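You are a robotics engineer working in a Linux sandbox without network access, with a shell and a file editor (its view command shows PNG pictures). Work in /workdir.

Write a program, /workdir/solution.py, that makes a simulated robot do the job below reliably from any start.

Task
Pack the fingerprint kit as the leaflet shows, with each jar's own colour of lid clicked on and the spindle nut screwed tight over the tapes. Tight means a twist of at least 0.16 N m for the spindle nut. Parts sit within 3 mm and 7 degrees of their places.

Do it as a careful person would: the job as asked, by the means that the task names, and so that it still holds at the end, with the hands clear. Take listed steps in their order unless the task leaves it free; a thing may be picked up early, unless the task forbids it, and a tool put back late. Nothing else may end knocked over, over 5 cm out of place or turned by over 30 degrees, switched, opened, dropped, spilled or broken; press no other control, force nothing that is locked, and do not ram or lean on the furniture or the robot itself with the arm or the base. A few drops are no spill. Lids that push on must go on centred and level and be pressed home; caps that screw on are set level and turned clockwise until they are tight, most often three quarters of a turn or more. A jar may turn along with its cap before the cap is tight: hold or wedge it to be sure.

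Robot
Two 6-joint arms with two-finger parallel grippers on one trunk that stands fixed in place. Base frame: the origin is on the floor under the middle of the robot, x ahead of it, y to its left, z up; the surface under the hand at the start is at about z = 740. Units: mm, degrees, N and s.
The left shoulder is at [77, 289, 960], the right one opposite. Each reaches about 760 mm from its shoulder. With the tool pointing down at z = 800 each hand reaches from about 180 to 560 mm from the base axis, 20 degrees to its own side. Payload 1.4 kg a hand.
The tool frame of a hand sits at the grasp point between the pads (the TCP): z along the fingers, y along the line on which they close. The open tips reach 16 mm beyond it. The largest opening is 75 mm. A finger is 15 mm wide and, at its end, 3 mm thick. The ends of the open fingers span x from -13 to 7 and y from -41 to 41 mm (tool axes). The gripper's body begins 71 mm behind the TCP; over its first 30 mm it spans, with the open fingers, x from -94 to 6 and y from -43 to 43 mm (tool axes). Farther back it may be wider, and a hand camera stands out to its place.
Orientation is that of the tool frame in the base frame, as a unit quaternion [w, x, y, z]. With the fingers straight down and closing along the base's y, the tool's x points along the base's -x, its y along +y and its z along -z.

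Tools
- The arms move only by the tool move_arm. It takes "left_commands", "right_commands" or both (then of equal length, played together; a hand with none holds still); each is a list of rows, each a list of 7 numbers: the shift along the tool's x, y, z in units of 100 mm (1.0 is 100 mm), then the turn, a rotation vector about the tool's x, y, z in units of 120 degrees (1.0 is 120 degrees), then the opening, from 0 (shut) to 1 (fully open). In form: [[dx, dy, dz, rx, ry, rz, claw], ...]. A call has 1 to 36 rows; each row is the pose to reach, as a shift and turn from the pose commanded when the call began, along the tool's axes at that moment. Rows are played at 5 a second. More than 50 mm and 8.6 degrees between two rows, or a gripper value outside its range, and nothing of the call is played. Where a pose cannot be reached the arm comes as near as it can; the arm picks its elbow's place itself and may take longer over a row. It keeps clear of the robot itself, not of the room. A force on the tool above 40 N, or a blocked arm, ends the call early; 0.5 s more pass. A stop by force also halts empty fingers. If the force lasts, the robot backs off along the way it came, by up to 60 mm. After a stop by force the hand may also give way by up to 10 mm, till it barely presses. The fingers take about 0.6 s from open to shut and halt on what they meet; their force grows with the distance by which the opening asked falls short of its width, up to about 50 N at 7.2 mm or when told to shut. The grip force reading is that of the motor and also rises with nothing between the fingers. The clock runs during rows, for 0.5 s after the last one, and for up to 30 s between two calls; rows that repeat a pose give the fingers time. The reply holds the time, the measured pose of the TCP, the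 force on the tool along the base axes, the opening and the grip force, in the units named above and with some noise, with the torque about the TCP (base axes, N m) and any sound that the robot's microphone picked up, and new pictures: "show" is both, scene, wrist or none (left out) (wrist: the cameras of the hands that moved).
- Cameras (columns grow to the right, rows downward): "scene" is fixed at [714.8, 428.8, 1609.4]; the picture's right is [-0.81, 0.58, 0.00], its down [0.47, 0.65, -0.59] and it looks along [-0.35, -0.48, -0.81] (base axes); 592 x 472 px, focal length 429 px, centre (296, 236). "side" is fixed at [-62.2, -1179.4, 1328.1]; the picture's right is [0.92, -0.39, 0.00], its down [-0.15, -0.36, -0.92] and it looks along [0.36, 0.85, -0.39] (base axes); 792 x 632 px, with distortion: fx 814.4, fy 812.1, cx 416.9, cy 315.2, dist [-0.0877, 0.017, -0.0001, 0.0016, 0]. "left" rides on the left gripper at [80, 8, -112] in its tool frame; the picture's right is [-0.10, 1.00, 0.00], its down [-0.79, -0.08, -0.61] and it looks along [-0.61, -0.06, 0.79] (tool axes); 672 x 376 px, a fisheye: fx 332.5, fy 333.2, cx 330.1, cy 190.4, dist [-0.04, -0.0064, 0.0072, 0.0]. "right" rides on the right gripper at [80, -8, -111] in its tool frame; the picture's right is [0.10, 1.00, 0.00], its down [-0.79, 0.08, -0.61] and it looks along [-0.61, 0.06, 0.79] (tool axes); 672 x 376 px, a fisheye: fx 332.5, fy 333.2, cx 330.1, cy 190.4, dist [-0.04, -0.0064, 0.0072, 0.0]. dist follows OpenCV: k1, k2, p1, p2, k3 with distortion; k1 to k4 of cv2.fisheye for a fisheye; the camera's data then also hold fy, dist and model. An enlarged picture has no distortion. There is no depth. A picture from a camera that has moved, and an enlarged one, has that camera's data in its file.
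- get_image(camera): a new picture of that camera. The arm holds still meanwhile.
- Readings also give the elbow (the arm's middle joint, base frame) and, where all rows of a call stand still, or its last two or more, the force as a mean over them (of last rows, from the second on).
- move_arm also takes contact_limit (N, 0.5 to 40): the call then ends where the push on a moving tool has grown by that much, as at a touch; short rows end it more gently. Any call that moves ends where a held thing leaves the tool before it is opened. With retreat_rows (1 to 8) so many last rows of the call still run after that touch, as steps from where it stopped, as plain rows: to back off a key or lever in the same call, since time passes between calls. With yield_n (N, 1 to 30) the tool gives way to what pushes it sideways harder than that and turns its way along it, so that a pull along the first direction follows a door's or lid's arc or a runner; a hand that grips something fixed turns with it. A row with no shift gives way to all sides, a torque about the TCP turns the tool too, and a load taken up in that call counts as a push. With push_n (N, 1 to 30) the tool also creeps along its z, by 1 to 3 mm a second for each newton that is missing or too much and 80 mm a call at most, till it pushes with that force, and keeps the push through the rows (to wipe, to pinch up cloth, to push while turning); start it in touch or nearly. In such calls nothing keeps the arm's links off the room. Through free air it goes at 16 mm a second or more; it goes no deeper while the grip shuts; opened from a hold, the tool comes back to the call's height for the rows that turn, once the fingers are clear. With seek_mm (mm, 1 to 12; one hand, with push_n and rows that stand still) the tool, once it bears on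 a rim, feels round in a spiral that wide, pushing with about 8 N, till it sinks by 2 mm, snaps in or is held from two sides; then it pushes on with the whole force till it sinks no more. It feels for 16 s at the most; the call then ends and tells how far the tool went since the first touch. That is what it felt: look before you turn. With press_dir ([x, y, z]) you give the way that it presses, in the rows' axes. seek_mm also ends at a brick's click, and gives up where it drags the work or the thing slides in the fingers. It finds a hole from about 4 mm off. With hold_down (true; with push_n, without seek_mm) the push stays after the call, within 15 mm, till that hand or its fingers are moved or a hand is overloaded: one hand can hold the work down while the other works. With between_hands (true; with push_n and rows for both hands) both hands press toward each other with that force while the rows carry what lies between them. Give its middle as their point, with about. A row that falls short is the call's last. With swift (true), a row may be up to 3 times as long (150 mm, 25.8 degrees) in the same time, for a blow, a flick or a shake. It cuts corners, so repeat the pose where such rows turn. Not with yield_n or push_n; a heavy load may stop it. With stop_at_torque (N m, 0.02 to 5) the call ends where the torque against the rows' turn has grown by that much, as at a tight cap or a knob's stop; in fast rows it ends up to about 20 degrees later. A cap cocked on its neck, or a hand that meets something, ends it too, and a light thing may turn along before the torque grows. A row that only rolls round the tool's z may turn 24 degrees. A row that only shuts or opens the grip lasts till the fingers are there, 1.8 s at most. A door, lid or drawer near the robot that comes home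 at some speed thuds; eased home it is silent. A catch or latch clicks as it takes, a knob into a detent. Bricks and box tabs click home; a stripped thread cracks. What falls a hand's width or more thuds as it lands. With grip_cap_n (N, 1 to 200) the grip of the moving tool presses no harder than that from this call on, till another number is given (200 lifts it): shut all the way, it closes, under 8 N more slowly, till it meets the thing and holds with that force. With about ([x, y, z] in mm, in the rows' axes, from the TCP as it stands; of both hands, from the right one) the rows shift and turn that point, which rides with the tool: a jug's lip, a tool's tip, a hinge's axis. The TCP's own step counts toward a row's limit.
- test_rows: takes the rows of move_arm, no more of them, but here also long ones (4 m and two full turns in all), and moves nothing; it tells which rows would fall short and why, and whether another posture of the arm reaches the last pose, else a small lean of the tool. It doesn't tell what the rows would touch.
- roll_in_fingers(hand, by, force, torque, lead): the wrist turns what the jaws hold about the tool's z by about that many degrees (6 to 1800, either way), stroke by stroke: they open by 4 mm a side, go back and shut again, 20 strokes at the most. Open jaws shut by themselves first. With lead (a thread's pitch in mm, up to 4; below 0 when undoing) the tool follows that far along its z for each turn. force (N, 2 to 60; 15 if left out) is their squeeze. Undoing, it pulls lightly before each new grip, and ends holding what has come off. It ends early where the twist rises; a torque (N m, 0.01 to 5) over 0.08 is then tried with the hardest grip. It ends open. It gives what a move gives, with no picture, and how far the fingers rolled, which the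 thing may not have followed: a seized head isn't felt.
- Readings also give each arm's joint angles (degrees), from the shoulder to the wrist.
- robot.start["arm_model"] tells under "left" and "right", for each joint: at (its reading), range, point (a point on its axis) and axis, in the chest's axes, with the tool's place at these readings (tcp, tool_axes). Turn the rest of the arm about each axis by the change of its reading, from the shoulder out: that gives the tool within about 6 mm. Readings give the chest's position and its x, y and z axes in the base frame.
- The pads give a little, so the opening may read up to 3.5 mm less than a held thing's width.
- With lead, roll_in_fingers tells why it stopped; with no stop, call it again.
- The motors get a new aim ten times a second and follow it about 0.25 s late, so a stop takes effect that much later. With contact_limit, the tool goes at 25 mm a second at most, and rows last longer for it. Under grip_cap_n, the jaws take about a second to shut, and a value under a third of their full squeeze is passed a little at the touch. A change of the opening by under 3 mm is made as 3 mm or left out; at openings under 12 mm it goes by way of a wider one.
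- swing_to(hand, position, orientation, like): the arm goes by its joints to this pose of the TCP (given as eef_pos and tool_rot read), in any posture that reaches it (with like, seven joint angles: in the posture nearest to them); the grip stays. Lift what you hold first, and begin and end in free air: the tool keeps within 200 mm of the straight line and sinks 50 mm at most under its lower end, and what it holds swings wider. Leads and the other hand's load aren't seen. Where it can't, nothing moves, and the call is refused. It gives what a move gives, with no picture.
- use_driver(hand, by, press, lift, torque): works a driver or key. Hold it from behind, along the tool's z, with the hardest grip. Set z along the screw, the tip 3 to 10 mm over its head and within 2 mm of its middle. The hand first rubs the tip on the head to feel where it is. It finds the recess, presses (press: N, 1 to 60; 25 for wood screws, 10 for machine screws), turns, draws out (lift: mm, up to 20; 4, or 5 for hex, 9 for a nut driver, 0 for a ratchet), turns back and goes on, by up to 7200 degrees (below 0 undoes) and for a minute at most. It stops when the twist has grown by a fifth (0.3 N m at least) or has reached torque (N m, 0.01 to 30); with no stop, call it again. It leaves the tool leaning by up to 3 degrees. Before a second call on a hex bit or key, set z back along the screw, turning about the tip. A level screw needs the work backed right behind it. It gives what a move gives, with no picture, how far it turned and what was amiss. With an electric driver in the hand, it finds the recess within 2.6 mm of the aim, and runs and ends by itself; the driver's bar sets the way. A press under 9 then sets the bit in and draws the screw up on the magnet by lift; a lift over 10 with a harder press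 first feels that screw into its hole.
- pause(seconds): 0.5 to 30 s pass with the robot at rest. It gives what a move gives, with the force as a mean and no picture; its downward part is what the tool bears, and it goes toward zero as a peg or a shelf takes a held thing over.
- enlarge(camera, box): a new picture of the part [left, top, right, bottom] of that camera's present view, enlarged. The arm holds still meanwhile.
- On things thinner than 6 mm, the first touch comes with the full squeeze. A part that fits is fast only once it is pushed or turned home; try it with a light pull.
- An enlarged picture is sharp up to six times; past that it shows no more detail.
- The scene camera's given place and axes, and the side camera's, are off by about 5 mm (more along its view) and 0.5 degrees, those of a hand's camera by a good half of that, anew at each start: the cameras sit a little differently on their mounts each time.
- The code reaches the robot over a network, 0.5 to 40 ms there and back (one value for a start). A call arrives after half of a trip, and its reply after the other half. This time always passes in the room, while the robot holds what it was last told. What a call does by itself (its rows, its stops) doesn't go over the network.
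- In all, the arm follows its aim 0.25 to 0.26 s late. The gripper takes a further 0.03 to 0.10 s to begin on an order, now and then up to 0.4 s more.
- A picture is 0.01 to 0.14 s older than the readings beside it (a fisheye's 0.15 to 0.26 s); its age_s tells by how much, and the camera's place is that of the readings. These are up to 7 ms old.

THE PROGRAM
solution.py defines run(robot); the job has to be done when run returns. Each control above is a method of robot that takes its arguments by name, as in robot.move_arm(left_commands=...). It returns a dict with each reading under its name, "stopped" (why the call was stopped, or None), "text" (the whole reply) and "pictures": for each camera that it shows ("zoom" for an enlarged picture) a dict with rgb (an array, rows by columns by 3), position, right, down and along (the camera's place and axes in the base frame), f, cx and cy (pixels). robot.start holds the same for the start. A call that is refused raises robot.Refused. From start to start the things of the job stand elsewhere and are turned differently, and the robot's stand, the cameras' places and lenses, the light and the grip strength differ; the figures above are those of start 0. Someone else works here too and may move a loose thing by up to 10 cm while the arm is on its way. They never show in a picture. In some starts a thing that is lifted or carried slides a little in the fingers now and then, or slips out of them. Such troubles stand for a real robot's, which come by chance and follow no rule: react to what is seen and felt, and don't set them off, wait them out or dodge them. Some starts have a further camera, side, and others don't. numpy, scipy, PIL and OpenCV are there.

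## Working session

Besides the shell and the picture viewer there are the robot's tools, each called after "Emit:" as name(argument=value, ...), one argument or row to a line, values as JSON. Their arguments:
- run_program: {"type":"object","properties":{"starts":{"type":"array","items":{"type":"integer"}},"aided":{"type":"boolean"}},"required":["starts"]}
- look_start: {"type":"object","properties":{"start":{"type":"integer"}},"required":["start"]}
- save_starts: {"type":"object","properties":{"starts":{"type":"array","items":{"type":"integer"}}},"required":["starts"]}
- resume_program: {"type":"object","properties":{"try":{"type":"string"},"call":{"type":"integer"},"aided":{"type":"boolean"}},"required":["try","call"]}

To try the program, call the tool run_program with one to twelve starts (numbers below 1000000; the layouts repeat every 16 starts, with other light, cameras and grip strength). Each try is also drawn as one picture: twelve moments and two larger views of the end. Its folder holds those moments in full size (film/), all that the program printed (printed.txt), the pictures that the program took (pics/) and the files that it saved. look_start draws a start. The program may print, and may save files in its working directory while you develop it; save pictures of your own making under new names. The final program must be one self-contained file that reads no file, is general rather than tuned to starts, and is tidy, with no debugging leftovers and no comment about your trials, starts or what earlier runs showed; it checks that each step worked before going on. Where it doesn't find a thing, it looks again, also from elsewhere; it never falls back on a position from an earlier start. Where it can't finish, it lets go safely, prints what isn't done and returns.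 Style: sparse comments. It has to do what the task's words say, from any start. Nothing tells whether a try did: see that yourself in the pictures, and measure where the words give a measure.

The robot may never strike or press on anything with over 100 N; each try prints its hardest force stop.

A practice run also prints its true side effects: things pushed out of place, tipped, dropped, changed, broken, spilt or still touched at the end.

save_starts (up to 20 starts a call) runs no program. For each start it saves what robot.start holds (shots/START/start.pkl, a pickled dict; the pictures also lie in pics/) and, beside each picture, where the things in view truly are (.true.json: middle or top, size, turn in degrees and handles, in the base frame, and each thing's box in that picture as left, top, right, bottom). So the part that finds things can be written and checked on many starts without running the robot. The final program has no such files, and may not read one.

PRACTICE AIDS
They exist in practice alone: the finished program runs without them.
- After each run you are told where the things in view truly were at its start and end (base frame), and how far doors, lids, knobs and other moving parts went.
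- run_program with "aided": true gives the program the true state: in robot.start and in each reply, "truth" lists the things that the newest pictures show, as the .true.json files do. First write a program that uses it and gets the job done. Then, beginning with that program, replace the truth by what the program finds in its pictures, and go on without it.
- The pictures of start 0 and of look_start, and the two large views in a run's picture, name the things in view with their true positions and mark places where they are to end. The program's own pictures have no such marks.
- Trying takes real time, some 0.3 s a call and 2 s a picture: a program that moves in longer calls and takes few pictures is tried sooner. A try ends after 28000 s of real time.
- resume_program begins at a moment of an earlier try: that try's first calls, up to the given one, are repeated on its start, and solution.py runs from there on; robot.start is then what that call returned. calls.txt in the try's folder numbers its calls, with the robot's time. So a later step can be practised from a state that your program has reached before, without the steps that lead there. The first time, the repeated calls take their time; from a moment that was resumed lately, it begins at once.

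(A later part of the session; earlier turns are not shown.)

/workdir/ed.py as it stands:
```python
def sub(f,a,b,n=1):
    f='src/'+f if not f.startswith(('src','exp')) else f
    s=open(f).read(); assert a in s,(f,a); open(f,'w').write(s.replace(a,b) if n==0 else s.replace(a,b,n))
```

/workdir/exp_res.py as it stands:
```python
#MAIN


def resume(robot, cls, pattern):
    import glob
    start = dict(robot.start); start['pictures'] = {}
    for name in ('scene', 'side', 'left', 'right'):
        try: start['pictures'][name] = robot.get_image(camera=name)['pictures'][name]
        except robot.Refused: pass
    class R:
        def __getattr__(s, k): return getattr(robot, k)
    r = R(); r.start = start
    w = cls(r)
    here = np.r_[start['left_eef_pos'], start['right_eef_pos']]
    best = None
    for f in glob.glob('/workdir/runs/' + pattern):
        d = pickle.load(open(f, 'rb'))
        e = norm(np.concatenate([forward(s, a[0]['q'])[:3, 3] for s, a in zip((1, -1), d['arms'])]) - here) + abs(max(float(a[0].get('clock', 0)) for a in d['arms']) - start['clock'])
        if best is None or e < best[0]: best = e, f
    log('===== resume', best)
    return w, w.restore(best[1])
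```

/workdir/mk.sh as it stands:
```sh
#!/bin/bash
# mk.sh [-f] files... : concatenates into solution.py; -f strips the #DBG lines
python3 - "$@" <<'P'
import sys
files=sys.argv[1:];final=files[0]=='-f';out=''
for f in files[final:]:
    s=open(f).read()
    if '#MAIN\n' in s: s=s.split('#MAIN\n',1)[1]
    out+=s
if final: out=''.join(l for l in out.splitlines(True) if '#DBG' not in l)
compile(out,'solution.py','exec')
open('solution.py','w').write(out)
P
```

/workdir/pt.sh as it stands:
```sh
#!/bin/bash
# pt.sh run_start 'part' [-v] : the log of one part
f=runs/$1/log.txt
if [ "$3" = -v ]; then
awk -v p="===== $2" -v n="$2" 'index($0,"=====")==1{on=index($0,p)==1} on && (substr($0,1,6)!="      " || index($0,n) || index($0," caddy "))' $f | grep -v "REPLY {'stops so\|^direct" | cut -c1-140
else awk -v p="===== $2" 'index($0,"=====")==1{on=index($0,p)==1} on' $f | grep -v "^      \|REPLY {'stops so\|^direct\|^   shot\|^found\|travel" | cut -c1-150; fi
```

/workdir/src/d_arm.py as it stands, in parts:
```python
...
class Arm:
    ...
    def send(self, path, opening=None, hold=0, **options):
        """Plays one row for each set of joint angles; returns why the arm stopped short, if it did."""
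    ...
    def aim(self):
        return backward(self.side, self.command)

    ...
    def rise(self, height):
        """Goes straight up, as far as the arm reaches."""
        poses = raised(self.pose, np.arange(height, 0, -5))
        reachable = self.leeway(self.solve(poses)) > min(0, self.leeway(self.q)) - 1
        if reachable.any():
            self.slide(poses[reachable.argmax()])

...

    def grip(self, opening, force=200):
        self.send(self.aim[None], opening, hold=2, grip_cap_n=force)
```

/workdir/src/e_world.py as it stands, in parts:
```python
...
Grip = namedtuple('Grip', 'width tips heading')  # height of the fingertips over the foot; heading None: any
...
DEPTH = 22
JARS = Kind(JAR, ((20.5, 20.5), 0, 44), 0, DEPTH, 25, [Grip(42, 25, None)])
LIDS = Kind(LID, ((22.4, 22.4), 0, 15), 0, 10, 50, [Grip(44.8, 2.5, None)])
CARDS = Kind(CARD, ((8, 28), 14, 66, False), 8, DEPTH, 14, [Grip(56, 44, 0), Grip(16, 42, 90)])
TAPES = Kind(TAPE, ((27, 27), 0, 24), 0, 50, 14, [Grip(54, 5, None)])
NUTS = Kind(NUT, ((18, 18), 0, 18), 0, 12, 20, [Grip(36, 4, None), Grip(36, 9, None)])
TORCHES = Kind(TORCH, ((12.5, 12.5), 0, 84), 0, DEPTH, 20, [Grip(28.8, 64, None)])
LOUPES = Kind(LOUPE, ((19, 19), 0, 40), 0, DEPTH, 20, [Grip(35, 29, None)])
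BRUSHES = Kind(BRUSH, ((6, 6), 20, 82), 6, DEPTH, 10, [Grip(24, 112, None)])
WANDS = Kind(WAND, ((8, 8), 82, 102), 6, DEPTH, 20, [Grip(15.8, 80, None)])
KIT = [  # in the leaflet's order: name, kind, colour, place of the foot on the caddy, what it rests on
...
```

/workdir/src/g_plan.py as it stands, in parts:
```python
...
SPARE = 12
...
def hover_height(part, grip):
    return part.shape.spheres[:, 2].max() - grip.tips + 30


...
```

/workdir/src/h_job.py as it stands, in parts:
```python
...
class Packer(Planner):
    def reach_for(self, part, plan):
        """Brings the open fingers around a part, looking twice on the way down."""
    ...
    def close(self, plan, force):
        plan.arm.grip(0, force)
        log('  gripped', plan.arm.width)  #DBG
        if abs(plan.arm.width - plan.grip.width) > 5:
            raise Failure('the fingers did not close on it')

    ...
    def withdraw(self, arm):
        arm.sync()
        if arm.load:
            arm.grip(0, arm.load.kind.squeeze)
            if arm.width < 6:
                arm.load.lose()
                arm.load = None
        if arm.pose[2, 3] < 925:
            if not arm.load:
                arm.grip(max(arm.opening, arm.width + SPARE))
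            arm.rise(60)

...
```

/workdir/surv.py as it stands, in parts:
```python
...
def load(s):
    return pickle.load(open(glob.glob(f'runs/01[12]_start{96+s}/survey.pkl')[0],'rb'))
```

```bash
cd /workdir && grep -n -m3 -B2 "=====" runs/032_start115/log.txt | cut -c1-100 | tail -8; grep -n -m1 "plan black jar" -B3 runs/032_start115/log.txt | cut -c1-100; ls runs/032_start115/d*.pkl | head -3; sed -n 38,60p runs/032_start115/calls.txt | cut -c1-110
```

```text
--
288-   shot 42 t 136.70
289-  seated True False [-0.29 -0.64 -0.12] 0.78 caddy [361.28 -90.88 774.34]
290:===== white jar 44.44
--
344-   shot 49 t 167.30
345-  seated True False [ 0.21 -0.75 -0.61] 1.12 caddy [361.25 -90.9  774.34]
346:===== red jar 47.66
232-      side leaflet ok share 0.96 n 235 of 246 sur 0.65 [-0.04 -0.01 -0.    0.    0.    0.  ]
233-   shot 35 t 93.00
234-direct 7.32
235:plan black jar 7.32 left Grip(width=42, tips=25, heading=None) pitch -10.00 heading -24.00 site 
runs/032_start115/d042.pkl
runs/032_start115/d049.pkl
runs/032_start115/d056.pkl
38 82.8 s move_arm
39 82.8 s get_image
40 86.5 s move_arm
41 86.5 s get_image
42 90.5 s move_arm
43 90.5 s get_image
44 93.0 s move_arm
45 112.5 s move_arm
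46 112.5 s get_image
47 114.6 s move_arm
48 114.6 s get_image
49 116.8 s move_arm
50 118.8 s move_arm
51 120.7 s move_arm
52 120.7 s get_image
53 124.8 s move_arm
54 124.9 s get_image
55 126.9 s move_arm
56 126.9 s get_image
57 128.8 s move_arm
58 130.9 s move_arm
59 130.9 s get_image
60 133.3 s move_arm
```

```bash
cd /workdir && sed -n 61,66p runs/032_start115/calls.txt; cat > exp_a.py <<'P'
#MAIN


def run(robot):
    w, _ = resume(robot, Packer, '032_start115/d*.pkl')
    for name in ('white jar', 'white cards', 'black cards', 'ink box', 'lower tape', 'torch', 'loupe', 'outer brush', 'wand'):
        part = w.parts[name]
        try:
            plan = w.plan(part); w.reach_for(part, plan)
            ws = []
            for f in (10, 25, 200):
                plan.arm.grip(0, f); ws.append(plan.arm.width)
            plan.arm.grip(plan.grip.width + SPARE); plan.arm.rise(hover_height(part, plan.grip))
            print(name, plan.grip, ws, plan.arm.heard)
        except Failure as e: print(name, e)
P
./mk.sh src/[a-h]*.py exp_res.py exp_a.py
```

```text
61 134.4 s move_arm
62 136.7 s move_arm
63 136.8 s get_image
64 140.0 s move_arm
65 140.0 s get_image
66 141.9 s move_arm
```

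Emit:
resume_program(
  try="032_start115",
  call=62,
)

```text
start 115: the program ran to its end; ended at 311 s after 113 calls; force stops 0; side effects: fk pack blue broken; picture: runs/038_start115/film.png
truly, at the start (base frame, mm): kit caddy middle [361.0, -88.0, 788.0], turned -88.0 degrees; powder jar middle [317.0, 145.0, 763.0], turned 95.0 degrees; powder jar middle [225.0, 144.0, 763.0], turned 168.0 degrees; powder jar middle [329.0, 274.0, 763.0], turned 127.0 degrees; powder brush middle [460.0, 253.0, 813.0], turned -92.0 degrees; powder brush middle [457.0, 149.0, 813.0], turned -92.0 degrees; magnetic wand middle [458.0, 201.0, 797.0], turned -92.0 degrees; card pack middle [348.0, -355.0, 781.0], turned -96.0 degrees; card pack middle [343.0, -403.0, 781.0], turned -96.0 degrees; ink box middle [353.0, -307.0, 781.0], turned -96.0 degrees; ultraviolet torch middle [470.0, -303.0, 783.0], turned -88.0 degrees; brass loupe middle [196.0, -23.0, 762.0], turned 154.0 degrees; lifting tape roll middle [522.0, -390.0, 752.0], turned -91.0 degrees; lifting tape roll middle [312.0, -502.0, 752.0], turned -42.0 degrees; jar lid middle [533.0, 164.0, 747.0], turned 110.0 degrees; jar lid middle [471.0, 365.0, 747.0], turned 15.0 degrees
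truly, at the end (base frame, mm): kit caddy middle [361.0, -88.0, 788.0], turned -88.0 degrees; powder jar middle [316.0, 36.0, 775.0], turned 81.0 degrees; powder jar middle [226.0, 145.0, 763.0], turned 168.0 degrees; powder jar middle [329.0, 274.0, 763.0], turned 127.0 degrees; powder brush middle [460.0, 253.0, 813.0], turned -92.0 degrees; powder brush middle [457.0, 149.0, 813.0], turned -92.0 degrees; magnetic wand middle [458.0, 201.0, 797.0], turned -92.0 degrees; card pack middle [348.0, -355.0, 781.0], turned -96.0 degrees; card pack middle [344.0, -403.0, 781.0], turned -96.0 degrees; ink box middle [352.0, -307.0, 781.0], turned -96.0 degrees; ultraviolet torch middle [470.0, -303.0, 783.0], turned -88.0 degrees; brass loupe middle [194.0, -21.0, 762.0], turned 154.0 degrees; lifting tape roll middle [522.0, -390.0, 752.0], turned -91.0 degrees; lifting tape roll middle [313.0, -501.0, 752.0], turned -42.0 degrees; jar lid middle [533.0, 164.0, 747.0], turned 110.0 degrees; jar lid middle [471.0, 365.0, 747.0], turned 15.0 degrees
white jar Grip(width=42, tips=25, heading=None) [40.9, 40.9, 40.9] 
white cards Grip(width=56, tips=44, heading=0) [55.6, 55.4, 55.0] 
black cards Grip(width=56, tips=44, heading=0) [55.6, 55.4, 55.0] 
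ink box Grip(width=56, tips=44, heading=0) [55.0, 54.1, 49.4] crack
lower tape Grip(width=54, tips=5, heading=None) [53.2, 52.8, 52.6] crack
torch Grip(width=28.8, tips=64, heading=None) [28.2, 28.1, 27.8] crack
loupe Grip(width=35, tips=29, heading=None) [36.8, 36.3, 36.0] crack
outer brush Grip(width=24, tips=112, heading=None) [22.5, 22.3, 21.9] 
wand Grip(width=15.8, tips=80, heading=None) [15.4, 15.0, 14.7]
```

```bash
cd /workdir && cat > exp_a.py <<'P'
#MAIN


def run(robot):
    w, _ = resume(robot, Packer, '032_start115/d*.pkl')
    part = w.parts['ink box']
    plan = w.plan(part); w.reach_for(part, plan)
    for f in (14, 17, 20, 23, 26, 29, 32, 36, 40, 45):
        plan.arm.grip(0, f); print(f, plan.grip.width, plan.arm.width, plan.arm.heard)
        if plan.arm.heard: break
        plan.arm.grip(plan.grip.width + SPARE)
P
./mk.sh src/[a-h]*.py exp_res.py exp_a.py
```

```text
(no output)
```

Emit:
resume_program(
  try="032_start115",
  call=62,
)

```text
start 115: the program ran to its end; ended at 183 s after 32 calls; force stops 0; side effects: none; picture: runs/039_start115/film.png
truly, at the start (base frame, mm): kit caddy middle [361.0, -88.0, 788.0], turned -88.0 degrees; powder jar middle [317.0, 145.0, 763.0], turned 95.0 degrees; powder jar middle [225.0, 144.0, 763.0], turned 168.0 degrees; powder jar middle [329.0, 274.0, 763.0], turned 127.0 degrees; powder brush middle [460.0, 253.0, 813.0], turned -92.0 degrees; powder brush middle [457.0, 149.0, 813.0], turned -92.0 degrees; magnetic wand middle [458.0, 201.0, 797.0], turned -92.0 degrees; card pack middle [348.0, -355.0, 781.0], turned -96.0 degrees; card pack middle [343.0, -403.0, 781.0], turned -96.0 degrees; ink box middle [353.0, -307.0, 781.0], turned -96.0 degrees; ultraviolet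 torch middle [470.0, -303.0, 783.0], turned -88.0 degrees; brass loupe middle [196.0, -23.0, 762.0], turned 154.0 degrees; lifting tape roll middle [522.0, -390.0, 752.0], turned -91.0 degrees; lifting tape roll middle [312.0, -502.0, 752.0], turned -42.0 degrees; jar lid middle [533.0, 164.0, 747.0], turned 110.0 degrees; jar lid middle [471.0, 365.0, 747.0], turned 15.0 degrees
truly, at the end (base frame, mm): kit caddy middle [361.0, -88.0, 788.0], turned -88.0 degrees; powder jar middle [316.0, 36.0, 775.0], turned 81.0 degrees; powder jar middle [225.0, 144.0, 763.0], turned 168.0 degrees; powder jar middle [329.0, 274.0, 763.0], turned 127.0 degrees; powder brush middle [460.0, 253.0, 813.0], turned -92.0 degrees; powder brush middle [457.0, 149.0, 813.0], turned -92.0 degrees; magnetic wand middle [458.0, 201.0, 797.0], turned -92.0 degrees; card pack middle [348.0, -355.0, 781.0], turned -96.0 degrees; card pack middle [343.0, -403.0, 781.0], turned -96.0 degrees; ink box middle [352.0, -307.0, 781.0], turned -96.0 degrees; ultraviolet torch middle [470.0, -303.0, 783.0], turned -88.0 degrees; brass loupe middle [196.0, -23.0, 762.0], turned 154.0 degrees; lifting tape roll middle [522.0, -390.0, 752.0], turned -91.0 degrees; lifting tape roll middle [312.0, -502.0, 752.0], turned -42.0 degrees; jar lid middle [533.0, 164.0, 747.0], turned 110.0 degrees; jar lid middle [471.0, 365.0, 747.0], turned 15.0 degrees
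14 56 54.8 
17 56 54.8 
20 56 54.6 
23 56 54.4 
26 56 54.1 
29 56 54.0 
32 56 53.9 
36 56 53.9 
40 56 53.7 
45 56 52.6
```

```bash
cd /workdir
cat > /tmp/p5.py <<'P'
from ed import sub
sub('d_arm.py', """    def grip(self, opening, force=200):
        self.send(self.aim[None], opening, hold=2, grip_cap_n=force)
""", """    def squeeze(self, force):
        self.send(self.aim[None], 0, hold=2, grip_cap_n=force)

    def open(self, opening):
        self.send(self.aim[None], opening, hold=2)
""")
sub('h_job.py', "plan.arm.grip(0, force)", "plan.arm.squeeze(force)")
sub('h_job.py', "arm.grip(0, arm.load.kind.squeeze)", "arm.squeeze(arm.load.kind.squeeze)")
sub('h_job.py', "arm.grip(", "arm.open(", 0)
sub('e_world.py', "DEPTH, 25, [Grip(42", "DEPTH, 35, [Grip(42")
sub('e_world.py', "DEPTH, 14, [Grip(56", "DEPTH, 18, [Grip(56")
sub('e_world.py', "50, 14, [Grip(54", "50, 25, [Grip(54")
sub('e_world.py', "12, 20, [Grip(36", "12, 25, [Grip(36")
sub('e_world.py', "DEPTH, 20, [Grip(28.8", "DEPTH, 35, [Grip(28.8")
sub('e_world.py', "DEPTH, 20, [Grip(35", "DEPTH, 30, [Grip(35")
sub('e_world.py', "DEPTH, 10, [Grip(24", "DEPTH, 15, [Grip(24")
sub('e_world.py', "DEPTH, 20, [Grip(15.8", "DEPTH, 35, [Grip(15.8")
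P
python3 /tmp/p5.py; grep -n "\.grip(" src/*.py; ./mk.sh src/[a-h]*.py; python3 -m pyflakes solution.py 2>/dev/null | head
```

```text
(no output)
```

Emit:
run_program(
  starts=[120,121,122,123,124,125,126,127],
)

```text
start 120: the program ran to its end; ended at 1004 s after 554 calls; force stops 0; side effects: none; picture: runs/040_start120/film.png
truly, at the start (base frame, mm): kit caddy middle [321.0, -46.0, 788.0], turned 112.0 degrees; powder jar middle [360.0, 482.0, 763.0], turned -57.0 degrees; powder jar middle [543.0, 358.0, 763.0], turned 111.0 degrees; powder jar middle [222.0, 236.0, 763.0], turned -94.0 degrees; powder brush middle [435.0, 313.0, 813.0], turned -109.0 degrees; powder brush middle [402.0, 215.0, 813.0], turned -109.0 degrees; magnetic wand middle [419.0, 264.0, 797.0], turned -109.0 degrees; card pack middle [501.0, -339.0, 781.0], turned -84.0 degrees; card pack middle [506.0, -386.0, 781.0], turned -84.0 degrees; ink box middle [496.0, -291.0, 781.0], turned -84.0 degrees; ultraviolet torch middle [404.0, -438.0, 783.0], turned -130.0 degrees; brass loupe middle [194.0, -323.0, 762.0], turned -170.0 degrees; lifting tape roll middle [525.0, -62.0, 752.0], turned -171.0 degrees; lifting tape roll middle [291.0, -375.0, 752.0], turned -163.0 degrees; jar lid middle [571.0, 187.0, 747.0], turned -119.0 degrees; jar lid middle [237.0, 309.0, 747.0], turned 154.0 degrees
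truly, at the end (base frame, mm): kit caddy middle [321.0, -46.0, 788.0], turned 112.0 degrees; powder jar middle [405.0, -148.0, 775.0], turned -144.0 degrees; powder jar middle [379.0, -86.0, 775.0], turned 54.0 degrees; powder jar middle [356.0, -26.0, 775.0], turned -149.0 degrees; powder brush middle [318.0, -152.0, 819.0], turned -168.0 degrees; powder brush middle [333.0, -191.0, 819.0], turned -160.0 degrees; magnetic wand middle [302.0, -114.0, 803.0], turned -57.0 degrees; card pack middle [334.0, 30.0, 785.0], turned 111.0 degrees; card pack middle [319.0, 65.0, 785.0], turned 112.0 degrees; ink box middle [305.0, 100.0, 785.0], turned 112.0 degrees; ultraviolet torch middle [283.0, -66.0, 795.0], turned -54.0 degrees; brass loupe middle [261.0, -12.0, 774.0], turned -154.0 degrees; lifting tape roll middle [238.0, 55.0, 810.0], turned 7.0 degrees; lifting tape roll middle [237.0, 55.0, 786.0], turned -111.0 degrees; jar lid middle [405.0, -148.0, 796.0], turned -157.0 degrees; jar lid middle [379.0, -86.0, 796.0], turned -52.0 degrees
The kit is packed.

start 121: the program ran to its end; ended at 1152 s after 689 calls; force stops 0; side effects: none; picture: runs/040_start121/film.png
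truly, at the start (base frame, mm): kit caddy middle [356.0, -18.0, 788.0], turned -90.0 degrees; powder jar middle [594.0, 66.0, 763.0], turned 18.0 degrees; powder jar middle [636.0, 437.0, 763.0], turned -166.0 degrees; powder jar middle [473.0, 401.0, 763.0], turned 89.0 degrees; powder brush middle [565.0, 318.0, 813.0], turned -83.0 degrees; powder brush middle [578.0, 215.0, 813.0], turned -83.0 degrees; magnetic wand middle [571.0, 266.0, 797.0], turned -83.0 degrees; card pack middle [555.0, -340.0, 781.0], turned -90.0 degrees; card pack middle [555.0, -388.0, 781.0], turned -90.0 degrees; ink box middle [555.0, -292.0, 781.0], turned -90.0 degrees; ultraviolet torch middle [404.0, -307.0, 783.0], turned 15.0 degrees; brass loupe middle [644.0, -230.0, 762.0], turned -74.0 degrees; lifting tape roll middle [341.0, -446.0, 752.0], turned 156.0 degrees; lifting tape roll middle [545.0, -172.0, 752.0], turned 99.0 degrees; jar lid middle [293.0, 252.0, 747.0], turned 33.0 degrees; jar lid middle [417.0, 212.0, 747.0], turned -21.0 degrees
truly, at the end (base frame, mm): kit caddy middle [356.0, -18.0, 788.0], turned -90.0 degrees; powder jar middle [316.0, 107.0, 775.0], turned 6.0 degrees; powder jar middle [317.0, 41.0, 775.0], turned 140.0 degrees; powder jar middle [317.0, -24.0, 775.0], turned -12.0 degrees; powder brush middle [398.0, 122.0, 819.0], turned -161.0 degrees; powder brush middle [398.0, 80.0, 819.0], turned -83.0 degrees; magnetic wand middle [398.0, 37.0, 803.0], turned -151.0 degrees; card pack middle [316.0, -84.0, 785.0], turned -91.0 degrees; card pack middle [317.0, -123.0, 785.0], turned -90.0 degrees; ink box middle [316.0, -161.0, 785.0], turned -90.0 degrees; ultraviolet torch middle [398.0, -14.0, 795.0], turned 123.0 degrees; brass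 loupe middle [398.0, -71.0, 774.0], turned -63.0 degrees; lifting tape roll middle [396.0, -143.0, 786.0], turned -150.0 degrees; lifting tape roll middle [395.0, -143.0, 810.0], turned 47.0 degrees; jar lid middle [316.0, 107.0, 796.0], turned 15.0 degrees; jar lid middle [317.0, 41.0, 796.0], turned -44.0 degrees
outer brush: it is not where it was seen
outer brush: the way there is blocked
The kit is packed.

start 122: the program ran to its end; ended at 999 s after 580 calls; force stops 0; side effects: none; picture: runs/040_start122/film.png
truly, at the start (base frame, mm): kit caddy middle [421.0, 106.0, 788.0], turned -173.0 degrees; powder jar middle [296.0, 258.0, 763.0], turned -179.0 degrees; powder jar middle [334.0, 367.0, 763.0], turned -168.0 degrees; powder jar middle [259.0, 370.0, 763.0], turned -109.0 degrees; powder brush middle [462.0, 388.0, 813.0], turned -93.0 degrees; powder brush middle [457.0, 284.0, 813.0], turned -93.0 degrees; magnetic wand middle [460.0, 336.0, 797.0], turned -93.0 degrees; card pack middle [510.0, -179.0, 781.0], turned -92.0 degrees; card pack middle [508.0, -227.0, 781.0], turned -92.0 degrees; ink box middle [512.0, -131.0, 781.0], turned -92.0 degrees; ultraviolet torch middle [434.0, -36.0, 783.0], turned 19.0 degrees; brass loupe middle [383.0, -230.0, 762.0], turned -169.0 degrees; lifting tape roll middle [249.0, -180.0, 752.0], turned 114.0 degrees; lifting tape roll middle [267.0, -335.0, 752.0], turned -148.0 degrees; jar lid middle [301.0, 460.0, 747.0], turned -142.0 degrees; jar lid middle [550.0, 291.0, 747.0], turned -90.0 degrees
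truly, at the end (base frame, mm): kit caddy middle [420.0, 106.0, 788.0], turned -173.0 degrees; powder jar middle [540.0, 161.0, 775.0], turned -76.0 degrees; powder jar middle [476.0, 153.0, 775.0], turned -167.0 degrees; powder jar middle [411.0, 146.0, 775.0], turned -145.0 degrees; powder brush middle [523.0, 76.0, 819.0], turned -126.0 degrees; powder brush middle [565.0, 82.0, 819.0], turned -110.0 degrees; magnetic wand middle [481.0, 72.0, 803.0], turned 106.0 degrees; card pack middle [349.0, 137.0, 785.0], turned -173.0 degrees; card pack middle [312.0, 133.0, 785.0], turned -173.0 degrees; ink box middle [274.0, 128.0, 785.0], turned -173.0 degrees; ultraviolet torch middle [430.0, 65.0, 795.0], turned 33.0 degrees; brass loupe middle [374.0, 59.0, 774.0], turned -169.0 degrees; lifting tape roll middle [301.0, 51.0, 810.0], turned 133.0 degrees; lifting tape roll middle [301.0, 51.0, 786.0], turned -34.0 degrees; jar lid middle [540.0, 161.0, 796.0], turned 171.0 degrees; jar lid middle [476.0, 153.0, 796.0], turned -149.0 degrees
The kit is packed.

start 123: the program ran to its end; ended at 1169 s after 683 calls; force stops 0; side effects: none; picture: runs/040_start123/film.png
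truly, at the start (base frame, mm): kit caddy middle [374.0, 42.0, 788.0], turned 92.0 degrees; powder jar middle [245.0, 130.0, 763.0], turned -97.0 degrees; powder jar middle [541.0, 229.0, 763.0], turned 156.0 degrees; powder jar middle [266.0, 411.0, 763.0], turned 127.0 degrees; powder brush middle [389.0, 413.0, 813.0], turned -109.0 degrees; powder brush middle [355.0, 315.0, 813.0], turned -109.0 degrees; magnetic wand middle [372.0, 364.0, 797.0], turned -109.0 degrees; card pack middle [449.0, -326.0, 781.0], turned -90.0 degrees; card pack middle [449.0, -374.0, 781.0], turned -90.0 degrees; ink box middle [449.0, -278.0, 781.0], turned -90.0 degrees; ultraviolet torch middle [545.0, -303.0, 783.0], turned -146.0 degrees; brass loupe middle [355.0, -410.0, 762.0], turned -128.0 degrees; lifting tape roll middle [300.0, -248.0, 752.0], turned -79.0 degrees; lifting tape roll middle [233.0, -371.0, 752.0], turned -24.0 degrees; jar lid middle [261.0, 335.0, 747.0], turned -148.0 degrees; jar lid middle [349.0, 515.0, 747.0], turned -97.0 degrees
truly, at the end (base frame, mm): kit caddy middle [375.0, 42.0, 788.0], turned 92.0 degrees; powder jar middle [419.0, -81.0, 775.0], turned -139.0 degrees; powder jar middle [417.0, -16.0, 775.0], turned 104.0 degrees; powder jar middle [415.0, 49.0, 775.0], turned 68.0 degrees; powder brush middle [336.0, -58.0, 819.0], turned -101.0 degrees; powder brush middle [337.0, -100.0, 819.0], turned -53.0 degrees; magnetic wand middle [335.0, -16.0, 803.0], turned -94.0 degrees; card pack middle [412.0, 109.0, 785.0], turned 92.0 degrees; card pack middle [412.0, 147.0, 785.0], turned 92.0 degrees; ink box middle [411.0, 185.0, 785.0], turned -90.0 degrees; ultraviolet torch middle [333.0, 35.0, 795.0], turned -96.0 degrees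; brass loupe middle [330.0, 93.0, 774.0], turned -18.0 degrees; lifting tape roll middle [331.0, 165.0, 786.0], turned -53.0 degrees; lifting tape roll middle [331.0, 166.0, 810.0], turned -147.0 degrees; jar lid middle [419.0, -81.0, 796.0], turned 82.0 degrees; jar lid middle [417.0, -16.0, 796.0], turned -173.0 degrees
black cards: its place is out of reach
black cards: its place is out of reach
The kit is packed.

start 124: the program ran to its end; ended at 1094 s after 662 calls; force stops 0; side effects: none; picture: runs/040_start124/film.png
truly, at the start (base frame, mm): kit caddy middle [500.0, -111.0, 788.0], turned -90.0 degrees; powder jar middle [641.0, 55.0, 763.0], turned 111.0 degrees; powder jar middle [402.0, 277.0, 763.0], turned 12.0 degrees; powder jar middle [498.0, 154.0, 763.0], turned -69.0 degrees; powder brush middle [594.0, 242.0, 813.0], turned -74.0 degrees; powder brush middle [622.0, 142.0, 813.0], turned -74.0 degrees; magnetic wand middle [608.0, 192.0, 797.0], turned -74.0 degrees; card pack middle [500.0, -405.0, 781.0], turned -93.0 degrees; card pack middle [498.0, -453.0, 781.0], turned -93.0 degrees; ink box middle [502.0, -357.0, 781.0], turned -93.0 degrees; ultraviolet torch middle [340.0, -497.0, 783.0], turned -127.0 degrees; brass loupe middle [434.0, -531.0, 762.0], turned 105.0 degrees; lifting tape roll middle [310.0, -379.0, 752.0], turned 115.0 degrees; lifting tape roll middle [336.0, -260.0, 752.0], turned 179.0 degrees; jar lid middle [429.0, 171.0, 747.0], turned -84.0 degrees; jar lid middle [283.0, 254.0, 747.0], turned 90.0 degrees
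truly, at the end (base frame, mm): kit caddy middle [500.0, -111.0, 788.0], turned -91.0 degrees; powder jar middle [462.0, 14.0, 775.0], turned 99.0 degrees; powder jar middle [460.0, -51.0, 775.0], turned -29.0 degrees; powder jar middle [459.0, -116.0, 775.0], turned -94.0 degrees; powder brush middle [543.0, -13.0, 819.0], turned -74.0 degrees; powder brush middle [543.0, 28.0, 819.0], turned -91.0 degrees; magnetic wand middle [542.0, -55.0, 803.0], turned -68.0 degrees; card pack middle [459.0, -177.0, 785.0], turned 89.0 degrees; card pack middle [458.0, -214.0, 785.0], turned 89.0 degrees; ink box middle [459.0, -253.0, 785.0], turned 89.0 degrees; ultraviolet torch middle [541.0, -107.0, 795.0], turned 178.0 degrees; brass loupe middle [541.0, -164.0, 774.0], turned 51.0 degrees; lifting tape roll middle [539.0, -236.0, 810.0], turned 145.0 degrees; lifting tape roll middle [538.0, -237.0, 786.0], turned 173.0 degrees; jar lid middle [462.0, 14.0, 796.0], turned -97.0 degrees; jar lid middle [460.0, -51.0, 796.0], turned 96.0 degrees
The kit is packed.

start 125: the program ran to its end; ended at 1538 s after 899 calls; force stops 0; side effects: none; picture: runs/040_start125/film.png
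truly, at the start (base frame, mm): kit caddy middle [529.0, 61.0, 788.0], turned -98.0 degrees; powder jar middle [453.0, 286.0, 763.0], turned -136.0 degrees; powder jar middle [367.0, 243.0, 763.0], turned -78.0 degrees; powder jar middle [372.0, 357.0, 763.0], turned 43.0 degrees; powder brush middle [560.0, 398.0, 813.0], turned -91.0 degrees; powder brush middle [558.0, 294.0, 813.0], turned -91.0 degrees; magnetic wand middle [559.0, 346.0, 797.0], turned -91.0 degrees; card pack middle [543.0, -245.0, 781.0], turned -89.0 degrees; card pack middle [544.0, -293.0, 781.0], turned -89.0 degrees; ink box middle [542.0, -197.0, 781.0], turned -89.0 degrees; ultraviolet torch middle [393.0, -382.0, 783.0], turned -175.0 degrees; brass loupe middle [388.0, -206.0, 762.0], turned 69.0 degrees; lifting tape roll middle [367.0, -85.0, 752.0], turned 120.0 degrees; lifting tape roll middle [343.0, -315.0, 752.0], turned 63.0 degrees; jar lid middle [729.0, 478.0, 747.0], turned 79.0 degrees; jar lid middle [477.0, 446.0, 747.0], turned -119.0 degrees
truly, at the end (base frame, mm): kit caddy middle [529.0, 61.0, 788.0], turned -98.0 degrees; powder jar middle [507.0, 190.0, 775.0], turned 168.0 degrees; powder jar middle [497.0, 126.0, 775.0], turned -2.0 degrees; powder jar middle [489.0, 61.0, 775.0], turned 107.0 degrees; powder brush middle [590.0, 194.0, 819.0], turned -117.0 degrees; powder brush middle [587.0, 151.0, 819.0], turned -105.0 degrees; magnetic wand middle [578.0, 111.0, 803.0], turned -69.0 degrees; card pack middle [480.0, 1.0, 785.0], turned -98.0 degrees; card pack middle [476.0, -37.0, 785.0], turned 82.0 degrees; ink box middle [472.0, -75.0, 785.0], turned -98.0 degrees; ultraviolet torch middle [571.0, 61.0, 795.0], turned -129.0 degrees; brass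 loupe middle [563.0, 3.0, 774.0], turned 120.0 degrees; lifting tape roll middle [553.0, -69.0, 810.0], turned 106.0 degrees; lifting tape roll middle [552.0, -69.0, 786.0], turned 79.0 degrees; jar lid middle [507.0, 190.0, 796.0], turned 54.0 degrees; jar lid middle [497.0, 126.0, 796.0], turned -163.0 degrees
spindle nut: no grip reaches it
spindle nut: no grip reaches it
spindle nut: no grip reaches it
spindle nut: no grip reaches it
spindle nut: no grip reaches it
spindle nut: no grip reaches it
spindle nut: no grip reaches it
spindle nut: no grip reaches it
Not done: spindle nut

start 126: the program ran to its end; ended at 1081 s after 615 calls; force stops 0; side effects: none; picture: runs/040_start126/film.png
truly, at the start (base frame, mm): kit caddy middle [407.0, -65.0, 788.0], turned -86.0 degrees; powder jar middle [583.0, 180.0, 763.0], turned 176.0 degrees; powder jar middle [268.0, -43.0, 763.0], turned -11.0 degrees; powder jar middle [293.0, 204.0, 763.0], turned 49.0 degrees; powder brush middle [495.0, 262.0, 813.0], turned -90.0 degrees; powder brush middle [495.0, 158.0, 813.0], turned -90.0 degrees; magnetic wand middle [495.0, 210.0, 797.0], turned -90.0 degrees; card pack middle [479.0, -401.0, 781.0], turned -81.0 degrees; card pack middle [487.0, -449.0, 781.0], turned -81.0 degrees; ink box middle [471.0, -354.0, 781.0], turned -81.0 degrees; ultraviolet torch middle [609.0, -363.0, 783.0], turned 35.0 degrees; brass loupe middle [542.0, -160.0, 762.0], turned -95.0 degrees; lifting tape roll middle [247.0, -282.0, 752.0], turned 86.0 degrees; lifting tape roll middle [302.0, -492.0, 752.0], turned -139.0 degrees; jar lid middle [436.0, 398.0, 747.0], turned 137.0 degrees; jar lid middle [661.0, 254.0, 747.0], turned -168.0 degrees
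truly, at the end (base frame, mm): kit caddy middle [407.0, -65.0, 788.0], turned -86.0 degrees; powder jar middle [357.0, 58.0, 775.0], turned 150.0 degrees; powder jar middle [363.0, -8.0, 775.0], turned -25.0 degrees; powder jar middle [368.0, -73.0, 775.0], turned -61.0 degrees; powder brush middle [442.0, 36.0, 819.0], turned -122.0 degrees; powder brush middle [438.0, 79.0, 819.0], turned -104.0 degrees; magnetic wand middle [445.0, -6.0, 803.0], turned -164.0 degrees; card pack middle [371.0, -134.0, 785.0], turned 94.0 degrees; card pack middle [374.0, -171.0, 785.0], turned 94.0 degrees; ink box middle [378.0, -210.0, 785.0], turned 94.0 degrees; ultraviolet torch middle [448.0, -56.0, 795.0], turned 76.0 degrees; brass loupe middle [452.0, -115.0, 774.0], turned -25.0 degrees; lifting tape roll middle [456.0, -186.0, 810.0], turned 108.0 degrees; lifting tape roll middle [457.0, -186.0, 786.0], turned -57.0 degrees; jar lid middle [357.0, 58.0, 796.0], turned 81.0 degrees; jar lid middle [363.0, -8.0, 796.0], turned 161.0 degrees
black cards: it does not sit right
The kit is packed.

start 127: the program ran to its end; ended at 2421 s after 1394 calls; force stops 0; side effects: none; picture: runs/040_start127/film.png
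truly, at the start (base frame, mm): kit caddy middle [385.0, -62.0, 788.0], turned -90.0 degrees; powder jar middle [355.0, 224.0, 763.0], turned -68.0 degrees; powder jar middle [220.0, 146.0, 763.0], turned 151.0 degrees; powder jar middle [659.0, 82.0, 763.0], turned 175.0 degrees; powder brush middle [437.0, 272.0, 813.0], turned -80.0 degrees; powder brush middle [455.0, 170.0, 813.0], turned -80.0 degrees; magnetic wand middle [446.0, 221.0, 797.0], turned -80.0 degrees; card pack middle [471.0, -424.0, 781.0], turned -64.0 degrees; card pack middle [491.0, -467.0, 781.0], turned -64.0 degrees; ink box middle [450.0, -381.0, 781.0], turned -64.0 degrees; ultraviolet torch middle [277.0, -361.0, 783.0], turned -78.0 degrees; brass loupe middle [323.0, -294.0, 762.0], turned -76.0 degrees; lifting tape roll middle [524.0, -214.0, 752.0], turned 65.0 degrees; lifting tape roll middle [242.0, -241.0, 752.0], turned -74.0 degrees; jar lid middle [554.0, 70.0, 747.0], turned 131.0 degrees; jar lid middle [229.0, 280.0, 747.0], turned -158.0 degrees
truly, at the end (base frame, mm): kit caddy middle [385.0, -62.0, 788.0], turned -90.0 degrees; powder jar middle [345.0, 62.0, 775.0], turned -37.0 degrees; powder jar middle [345.0, -3.0, 775.0], turned 150.0 degrees; powder jar middle [345.0, -67.0, 775.0], turned 145.0 degrees; powder brush middle [427.0, 36.0, 819.0], turned 166.0 degrees; powder brush middle [427.0, 78.0, 819.0], turned -57.0 degrees; magnetic wand middle [428.0, -7.0, 803.0], turned 154.0 degrees; card pack middle [346.0, -128.0, 785.0], turned 90.0 degrees; card pack middle [345.0, -167.0, 785.0], turned 90.0 degrees; ink box middle [345.0, -204.0, 785.0], turned 90.0 degrees; ultraviolet torch middle [427.0, -58.0, 795.0], turned -71.0 degrees; brass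 loupe middle [427.0, -116.0, 774.0], turned 14.0 degrees; lifting tape roll middle [425.0, -187.0, 786.0], turned 60.0 degrees; lifting tape roll middle [426.0, -188.0, 810.0], turned -139.0 degrees; jar lid middle [561.0, 71.0, 747.0], turned 133.0 degrees; jar lid middle [345.0, -3.0, 796.0], turned -151.0 degrees
black lid: the fingers did not close on it
black lid: it is not where it was seen
black lid: it is not where it was seen
black lid: the fingers did not close on it
black lid: the fingers did not close on it
black lid: the fingers did not close on it
black lid: it is not where it was seen
black lid: it is not where it was seen
spindle nut: the fingers did not close on it
spindle nut: it is not where it was seen
spindle nut: it is not where it was seen
spindle nut: it is not where it was seen
spindle nut: it is not where it was seen
spindle nut: the fingers did not close on it
spindle nut: it is not where it was seen
spindle nut: the fingers did not close on it
torch: it does not sit right
Not done: black lid, spindle nut
```

```bash
cd /workdir
python3 st.py 040; grep -h "^found\|^lost" runs/040_start127/log.txt | grep "black\|nut\|lost" | head -30; ./pt.sh 040_start127 'black lid' | head -20
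```

```text
## 040_start120
   ink box: R5/2e RIM ns
   spindle nut: R-5/4 strokes right -0.00 192.00 <the torque grew by the amo>*2
   inner brush: L25/3 RIM
## 040_start121
   black cards: R-5/4e RIM*8
   ink box: R-0/4e RIM*2
   spindle nut: R25/6 strokes right -0.00 192.00 <the torque grew by the amo>*2
   loupe: R32/7 RIM
   outer brush: L25/3 F(it is not where it was s) L-15/4 F(the way there is blocked)
   inner brush: L25/4 RIM
   wand: L20/3 ns
## 040_start122
   spindle nut: R-0/4 seek RIM seek RIM <the torque grew by the amo> strokes right -0.00 192.00 <the torque grew by the amo>*2
   torch: L15/3 RIM
   loupe: R10/2 RIM*2
## 040_start123
   black jar: R5/7 RIM ns RIM
   black cards: R30/8e F(its place is out of reac)*2 R30/10e ns
   ink box: R37/10e RIM ns RIM*6 ns
   spindle nut: R-20/8 seek RIM strokes left -5.00 192.00 <the torque grew by the amo>*2
   inner brush: L-5/1 RIM
## 040_start124
   black cards: R-0/2e RIM*8
   spindle nut: R10/4 seek RIM <the torque grew by the amo> strokes right 15.00 156.00 <the torque grew by the amo>*2
   outer brush: L35/6 RIM*2
## 040_start125
   black lid: L52/20 RIM snap
   white cards: R25/7e RIM*3
   loupe: L37/8 RIM
## 040_start126
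   black cards: R-0/2e F(it does not sit right) R-0/3e
   spindle nut: R-0/4 <the torque grew by the amo> strokes right -0.00 192.00 <the torque grew by the amo>*2
   torch: R30/5 RIM
## 040_start127
   black lid: L-10/10 F(the fingers did not clos) R-10/10 F(it is not where it was s) R-10/11 F(it is not where it was s) L-5/14 F(the fingers did not clos) R-10/15 F(the fingers did not clos) L-10/18 F(the fingers did not clos) R-10/19 F(it is not where it was s) R-10/21 F(it is not where it was s)
   spindle nut: R35/8 F(the fingers did not clos) L37/9 F(it is not where it was s) L37/11 F(it is not where it was s) L37/11 F(it is not where it was s) R40/11 F(it is not where it was s) R37/12 F(the fingers did not clos) L37/15 F(it is not where it was s) L37/15 F(the fingers did not clos)
   torch: R-0/1 F(it does not sit right) R-0/1
   outer brush: L-0/0 RIM
found spindle nut 0.83 [555.  76.] 0.00
found black jar 0.61 [355.   230.75] 0.00
found black lid 0.60 [ 200.4  -145.87] 0.00
found black cards 0.71 [ 494.5  -461.83] 118.50
found black lid 0.63 [ 198.53 -151.36] 0.00
found black lid 0.63 [ 198.53 -150.4 ] 0.00
found black lid 0.62 [ 198.53 -154.03] 0.00
found black lid 0.66 [ 198.53 -152.47] 0.00
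found spindle nut 0.85 [558.02  75.69] 0.00
found spindle nut 0.86 [558.98  76.81] 0.00
found spindle nut 0.86 [556.39  76.07] 0.00
found spindle nut 0.85 [557.81  78.38] 0.00
found spindle nut 0.86 [559.28  78.6 ] 0.00
===== black lid 47.93
plan black lid 9.69 left Grip(width=44.8, tips=2.5, heading=None) pitch -10.00 heading 12.00 site None q [66.7  61.24 63.21 54.09 79.58 76.78]
    REPLY {} ["left joints allow a turn about the tool's z of: [30.0, -10.0]"]
    REPLY {} ["left joints allow a turn about the tool's z of: [30.0, -10.0]"]
    lower [ 0.56 -1.25  1.79] dq [ 0.31  1.83  1.69 -3.48  0.    0.  ] err [ 0.01  0.3  -0.13  0.27 -0.01 -0.07]
    REPLY {} ["left joints allow a turn about the tool's z of: [30.0, -10.0]"]
    lower [ 0.33 -1.48  0.73] dq [ 0.05  2.49  0.98 -3.07  0.    0.  ] err [-0.03  0.08  0.05  0.23 -0.01 -0.08]
    REPLY {} ["left joints allow a turn about the tool's z of: [30.0, -10.0]"]
    REPLY {} ["left joints allow a turn about the tool's z of: [30.0, -10.0]"]
    lower [-0.47  0.32  0.66] dq [-0.04  0.82  0.32 -1.12  0.    0.  ] err [ 0.05 -0.22  0.34 -0.24  0.02 -0.02]
  off [ 0.59  0.35 -0.58 -0.33 -0.42  0.22]
    REPLY {} ["left joints allow a turn about the tool's z of: [40.0, -20.0]"]
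  gripped 34.10
FAILURE black lid the fingers did not close on it
    REPLY {} ["left joints allow a turn about the tool's z of: [40.0, -10.0]"]
    REPLY {} ["left joints allow a turn about the tool's z of: [40.0, -10.0]"]
    REPLY {} ["left joints allow a turn about the tool's z of: [130.0, -140.0]"]
    REPLY {} ["left joints allow a turn about the tool's z of: [140.0, -110.0]"]
    REPLY {} ["left joints allow a turn about the tool's z of: [160.0, -80.0]"]
    REPLY {} ["left joints allow a turn about the tool's z of: [140.0, -100.0]"]
```

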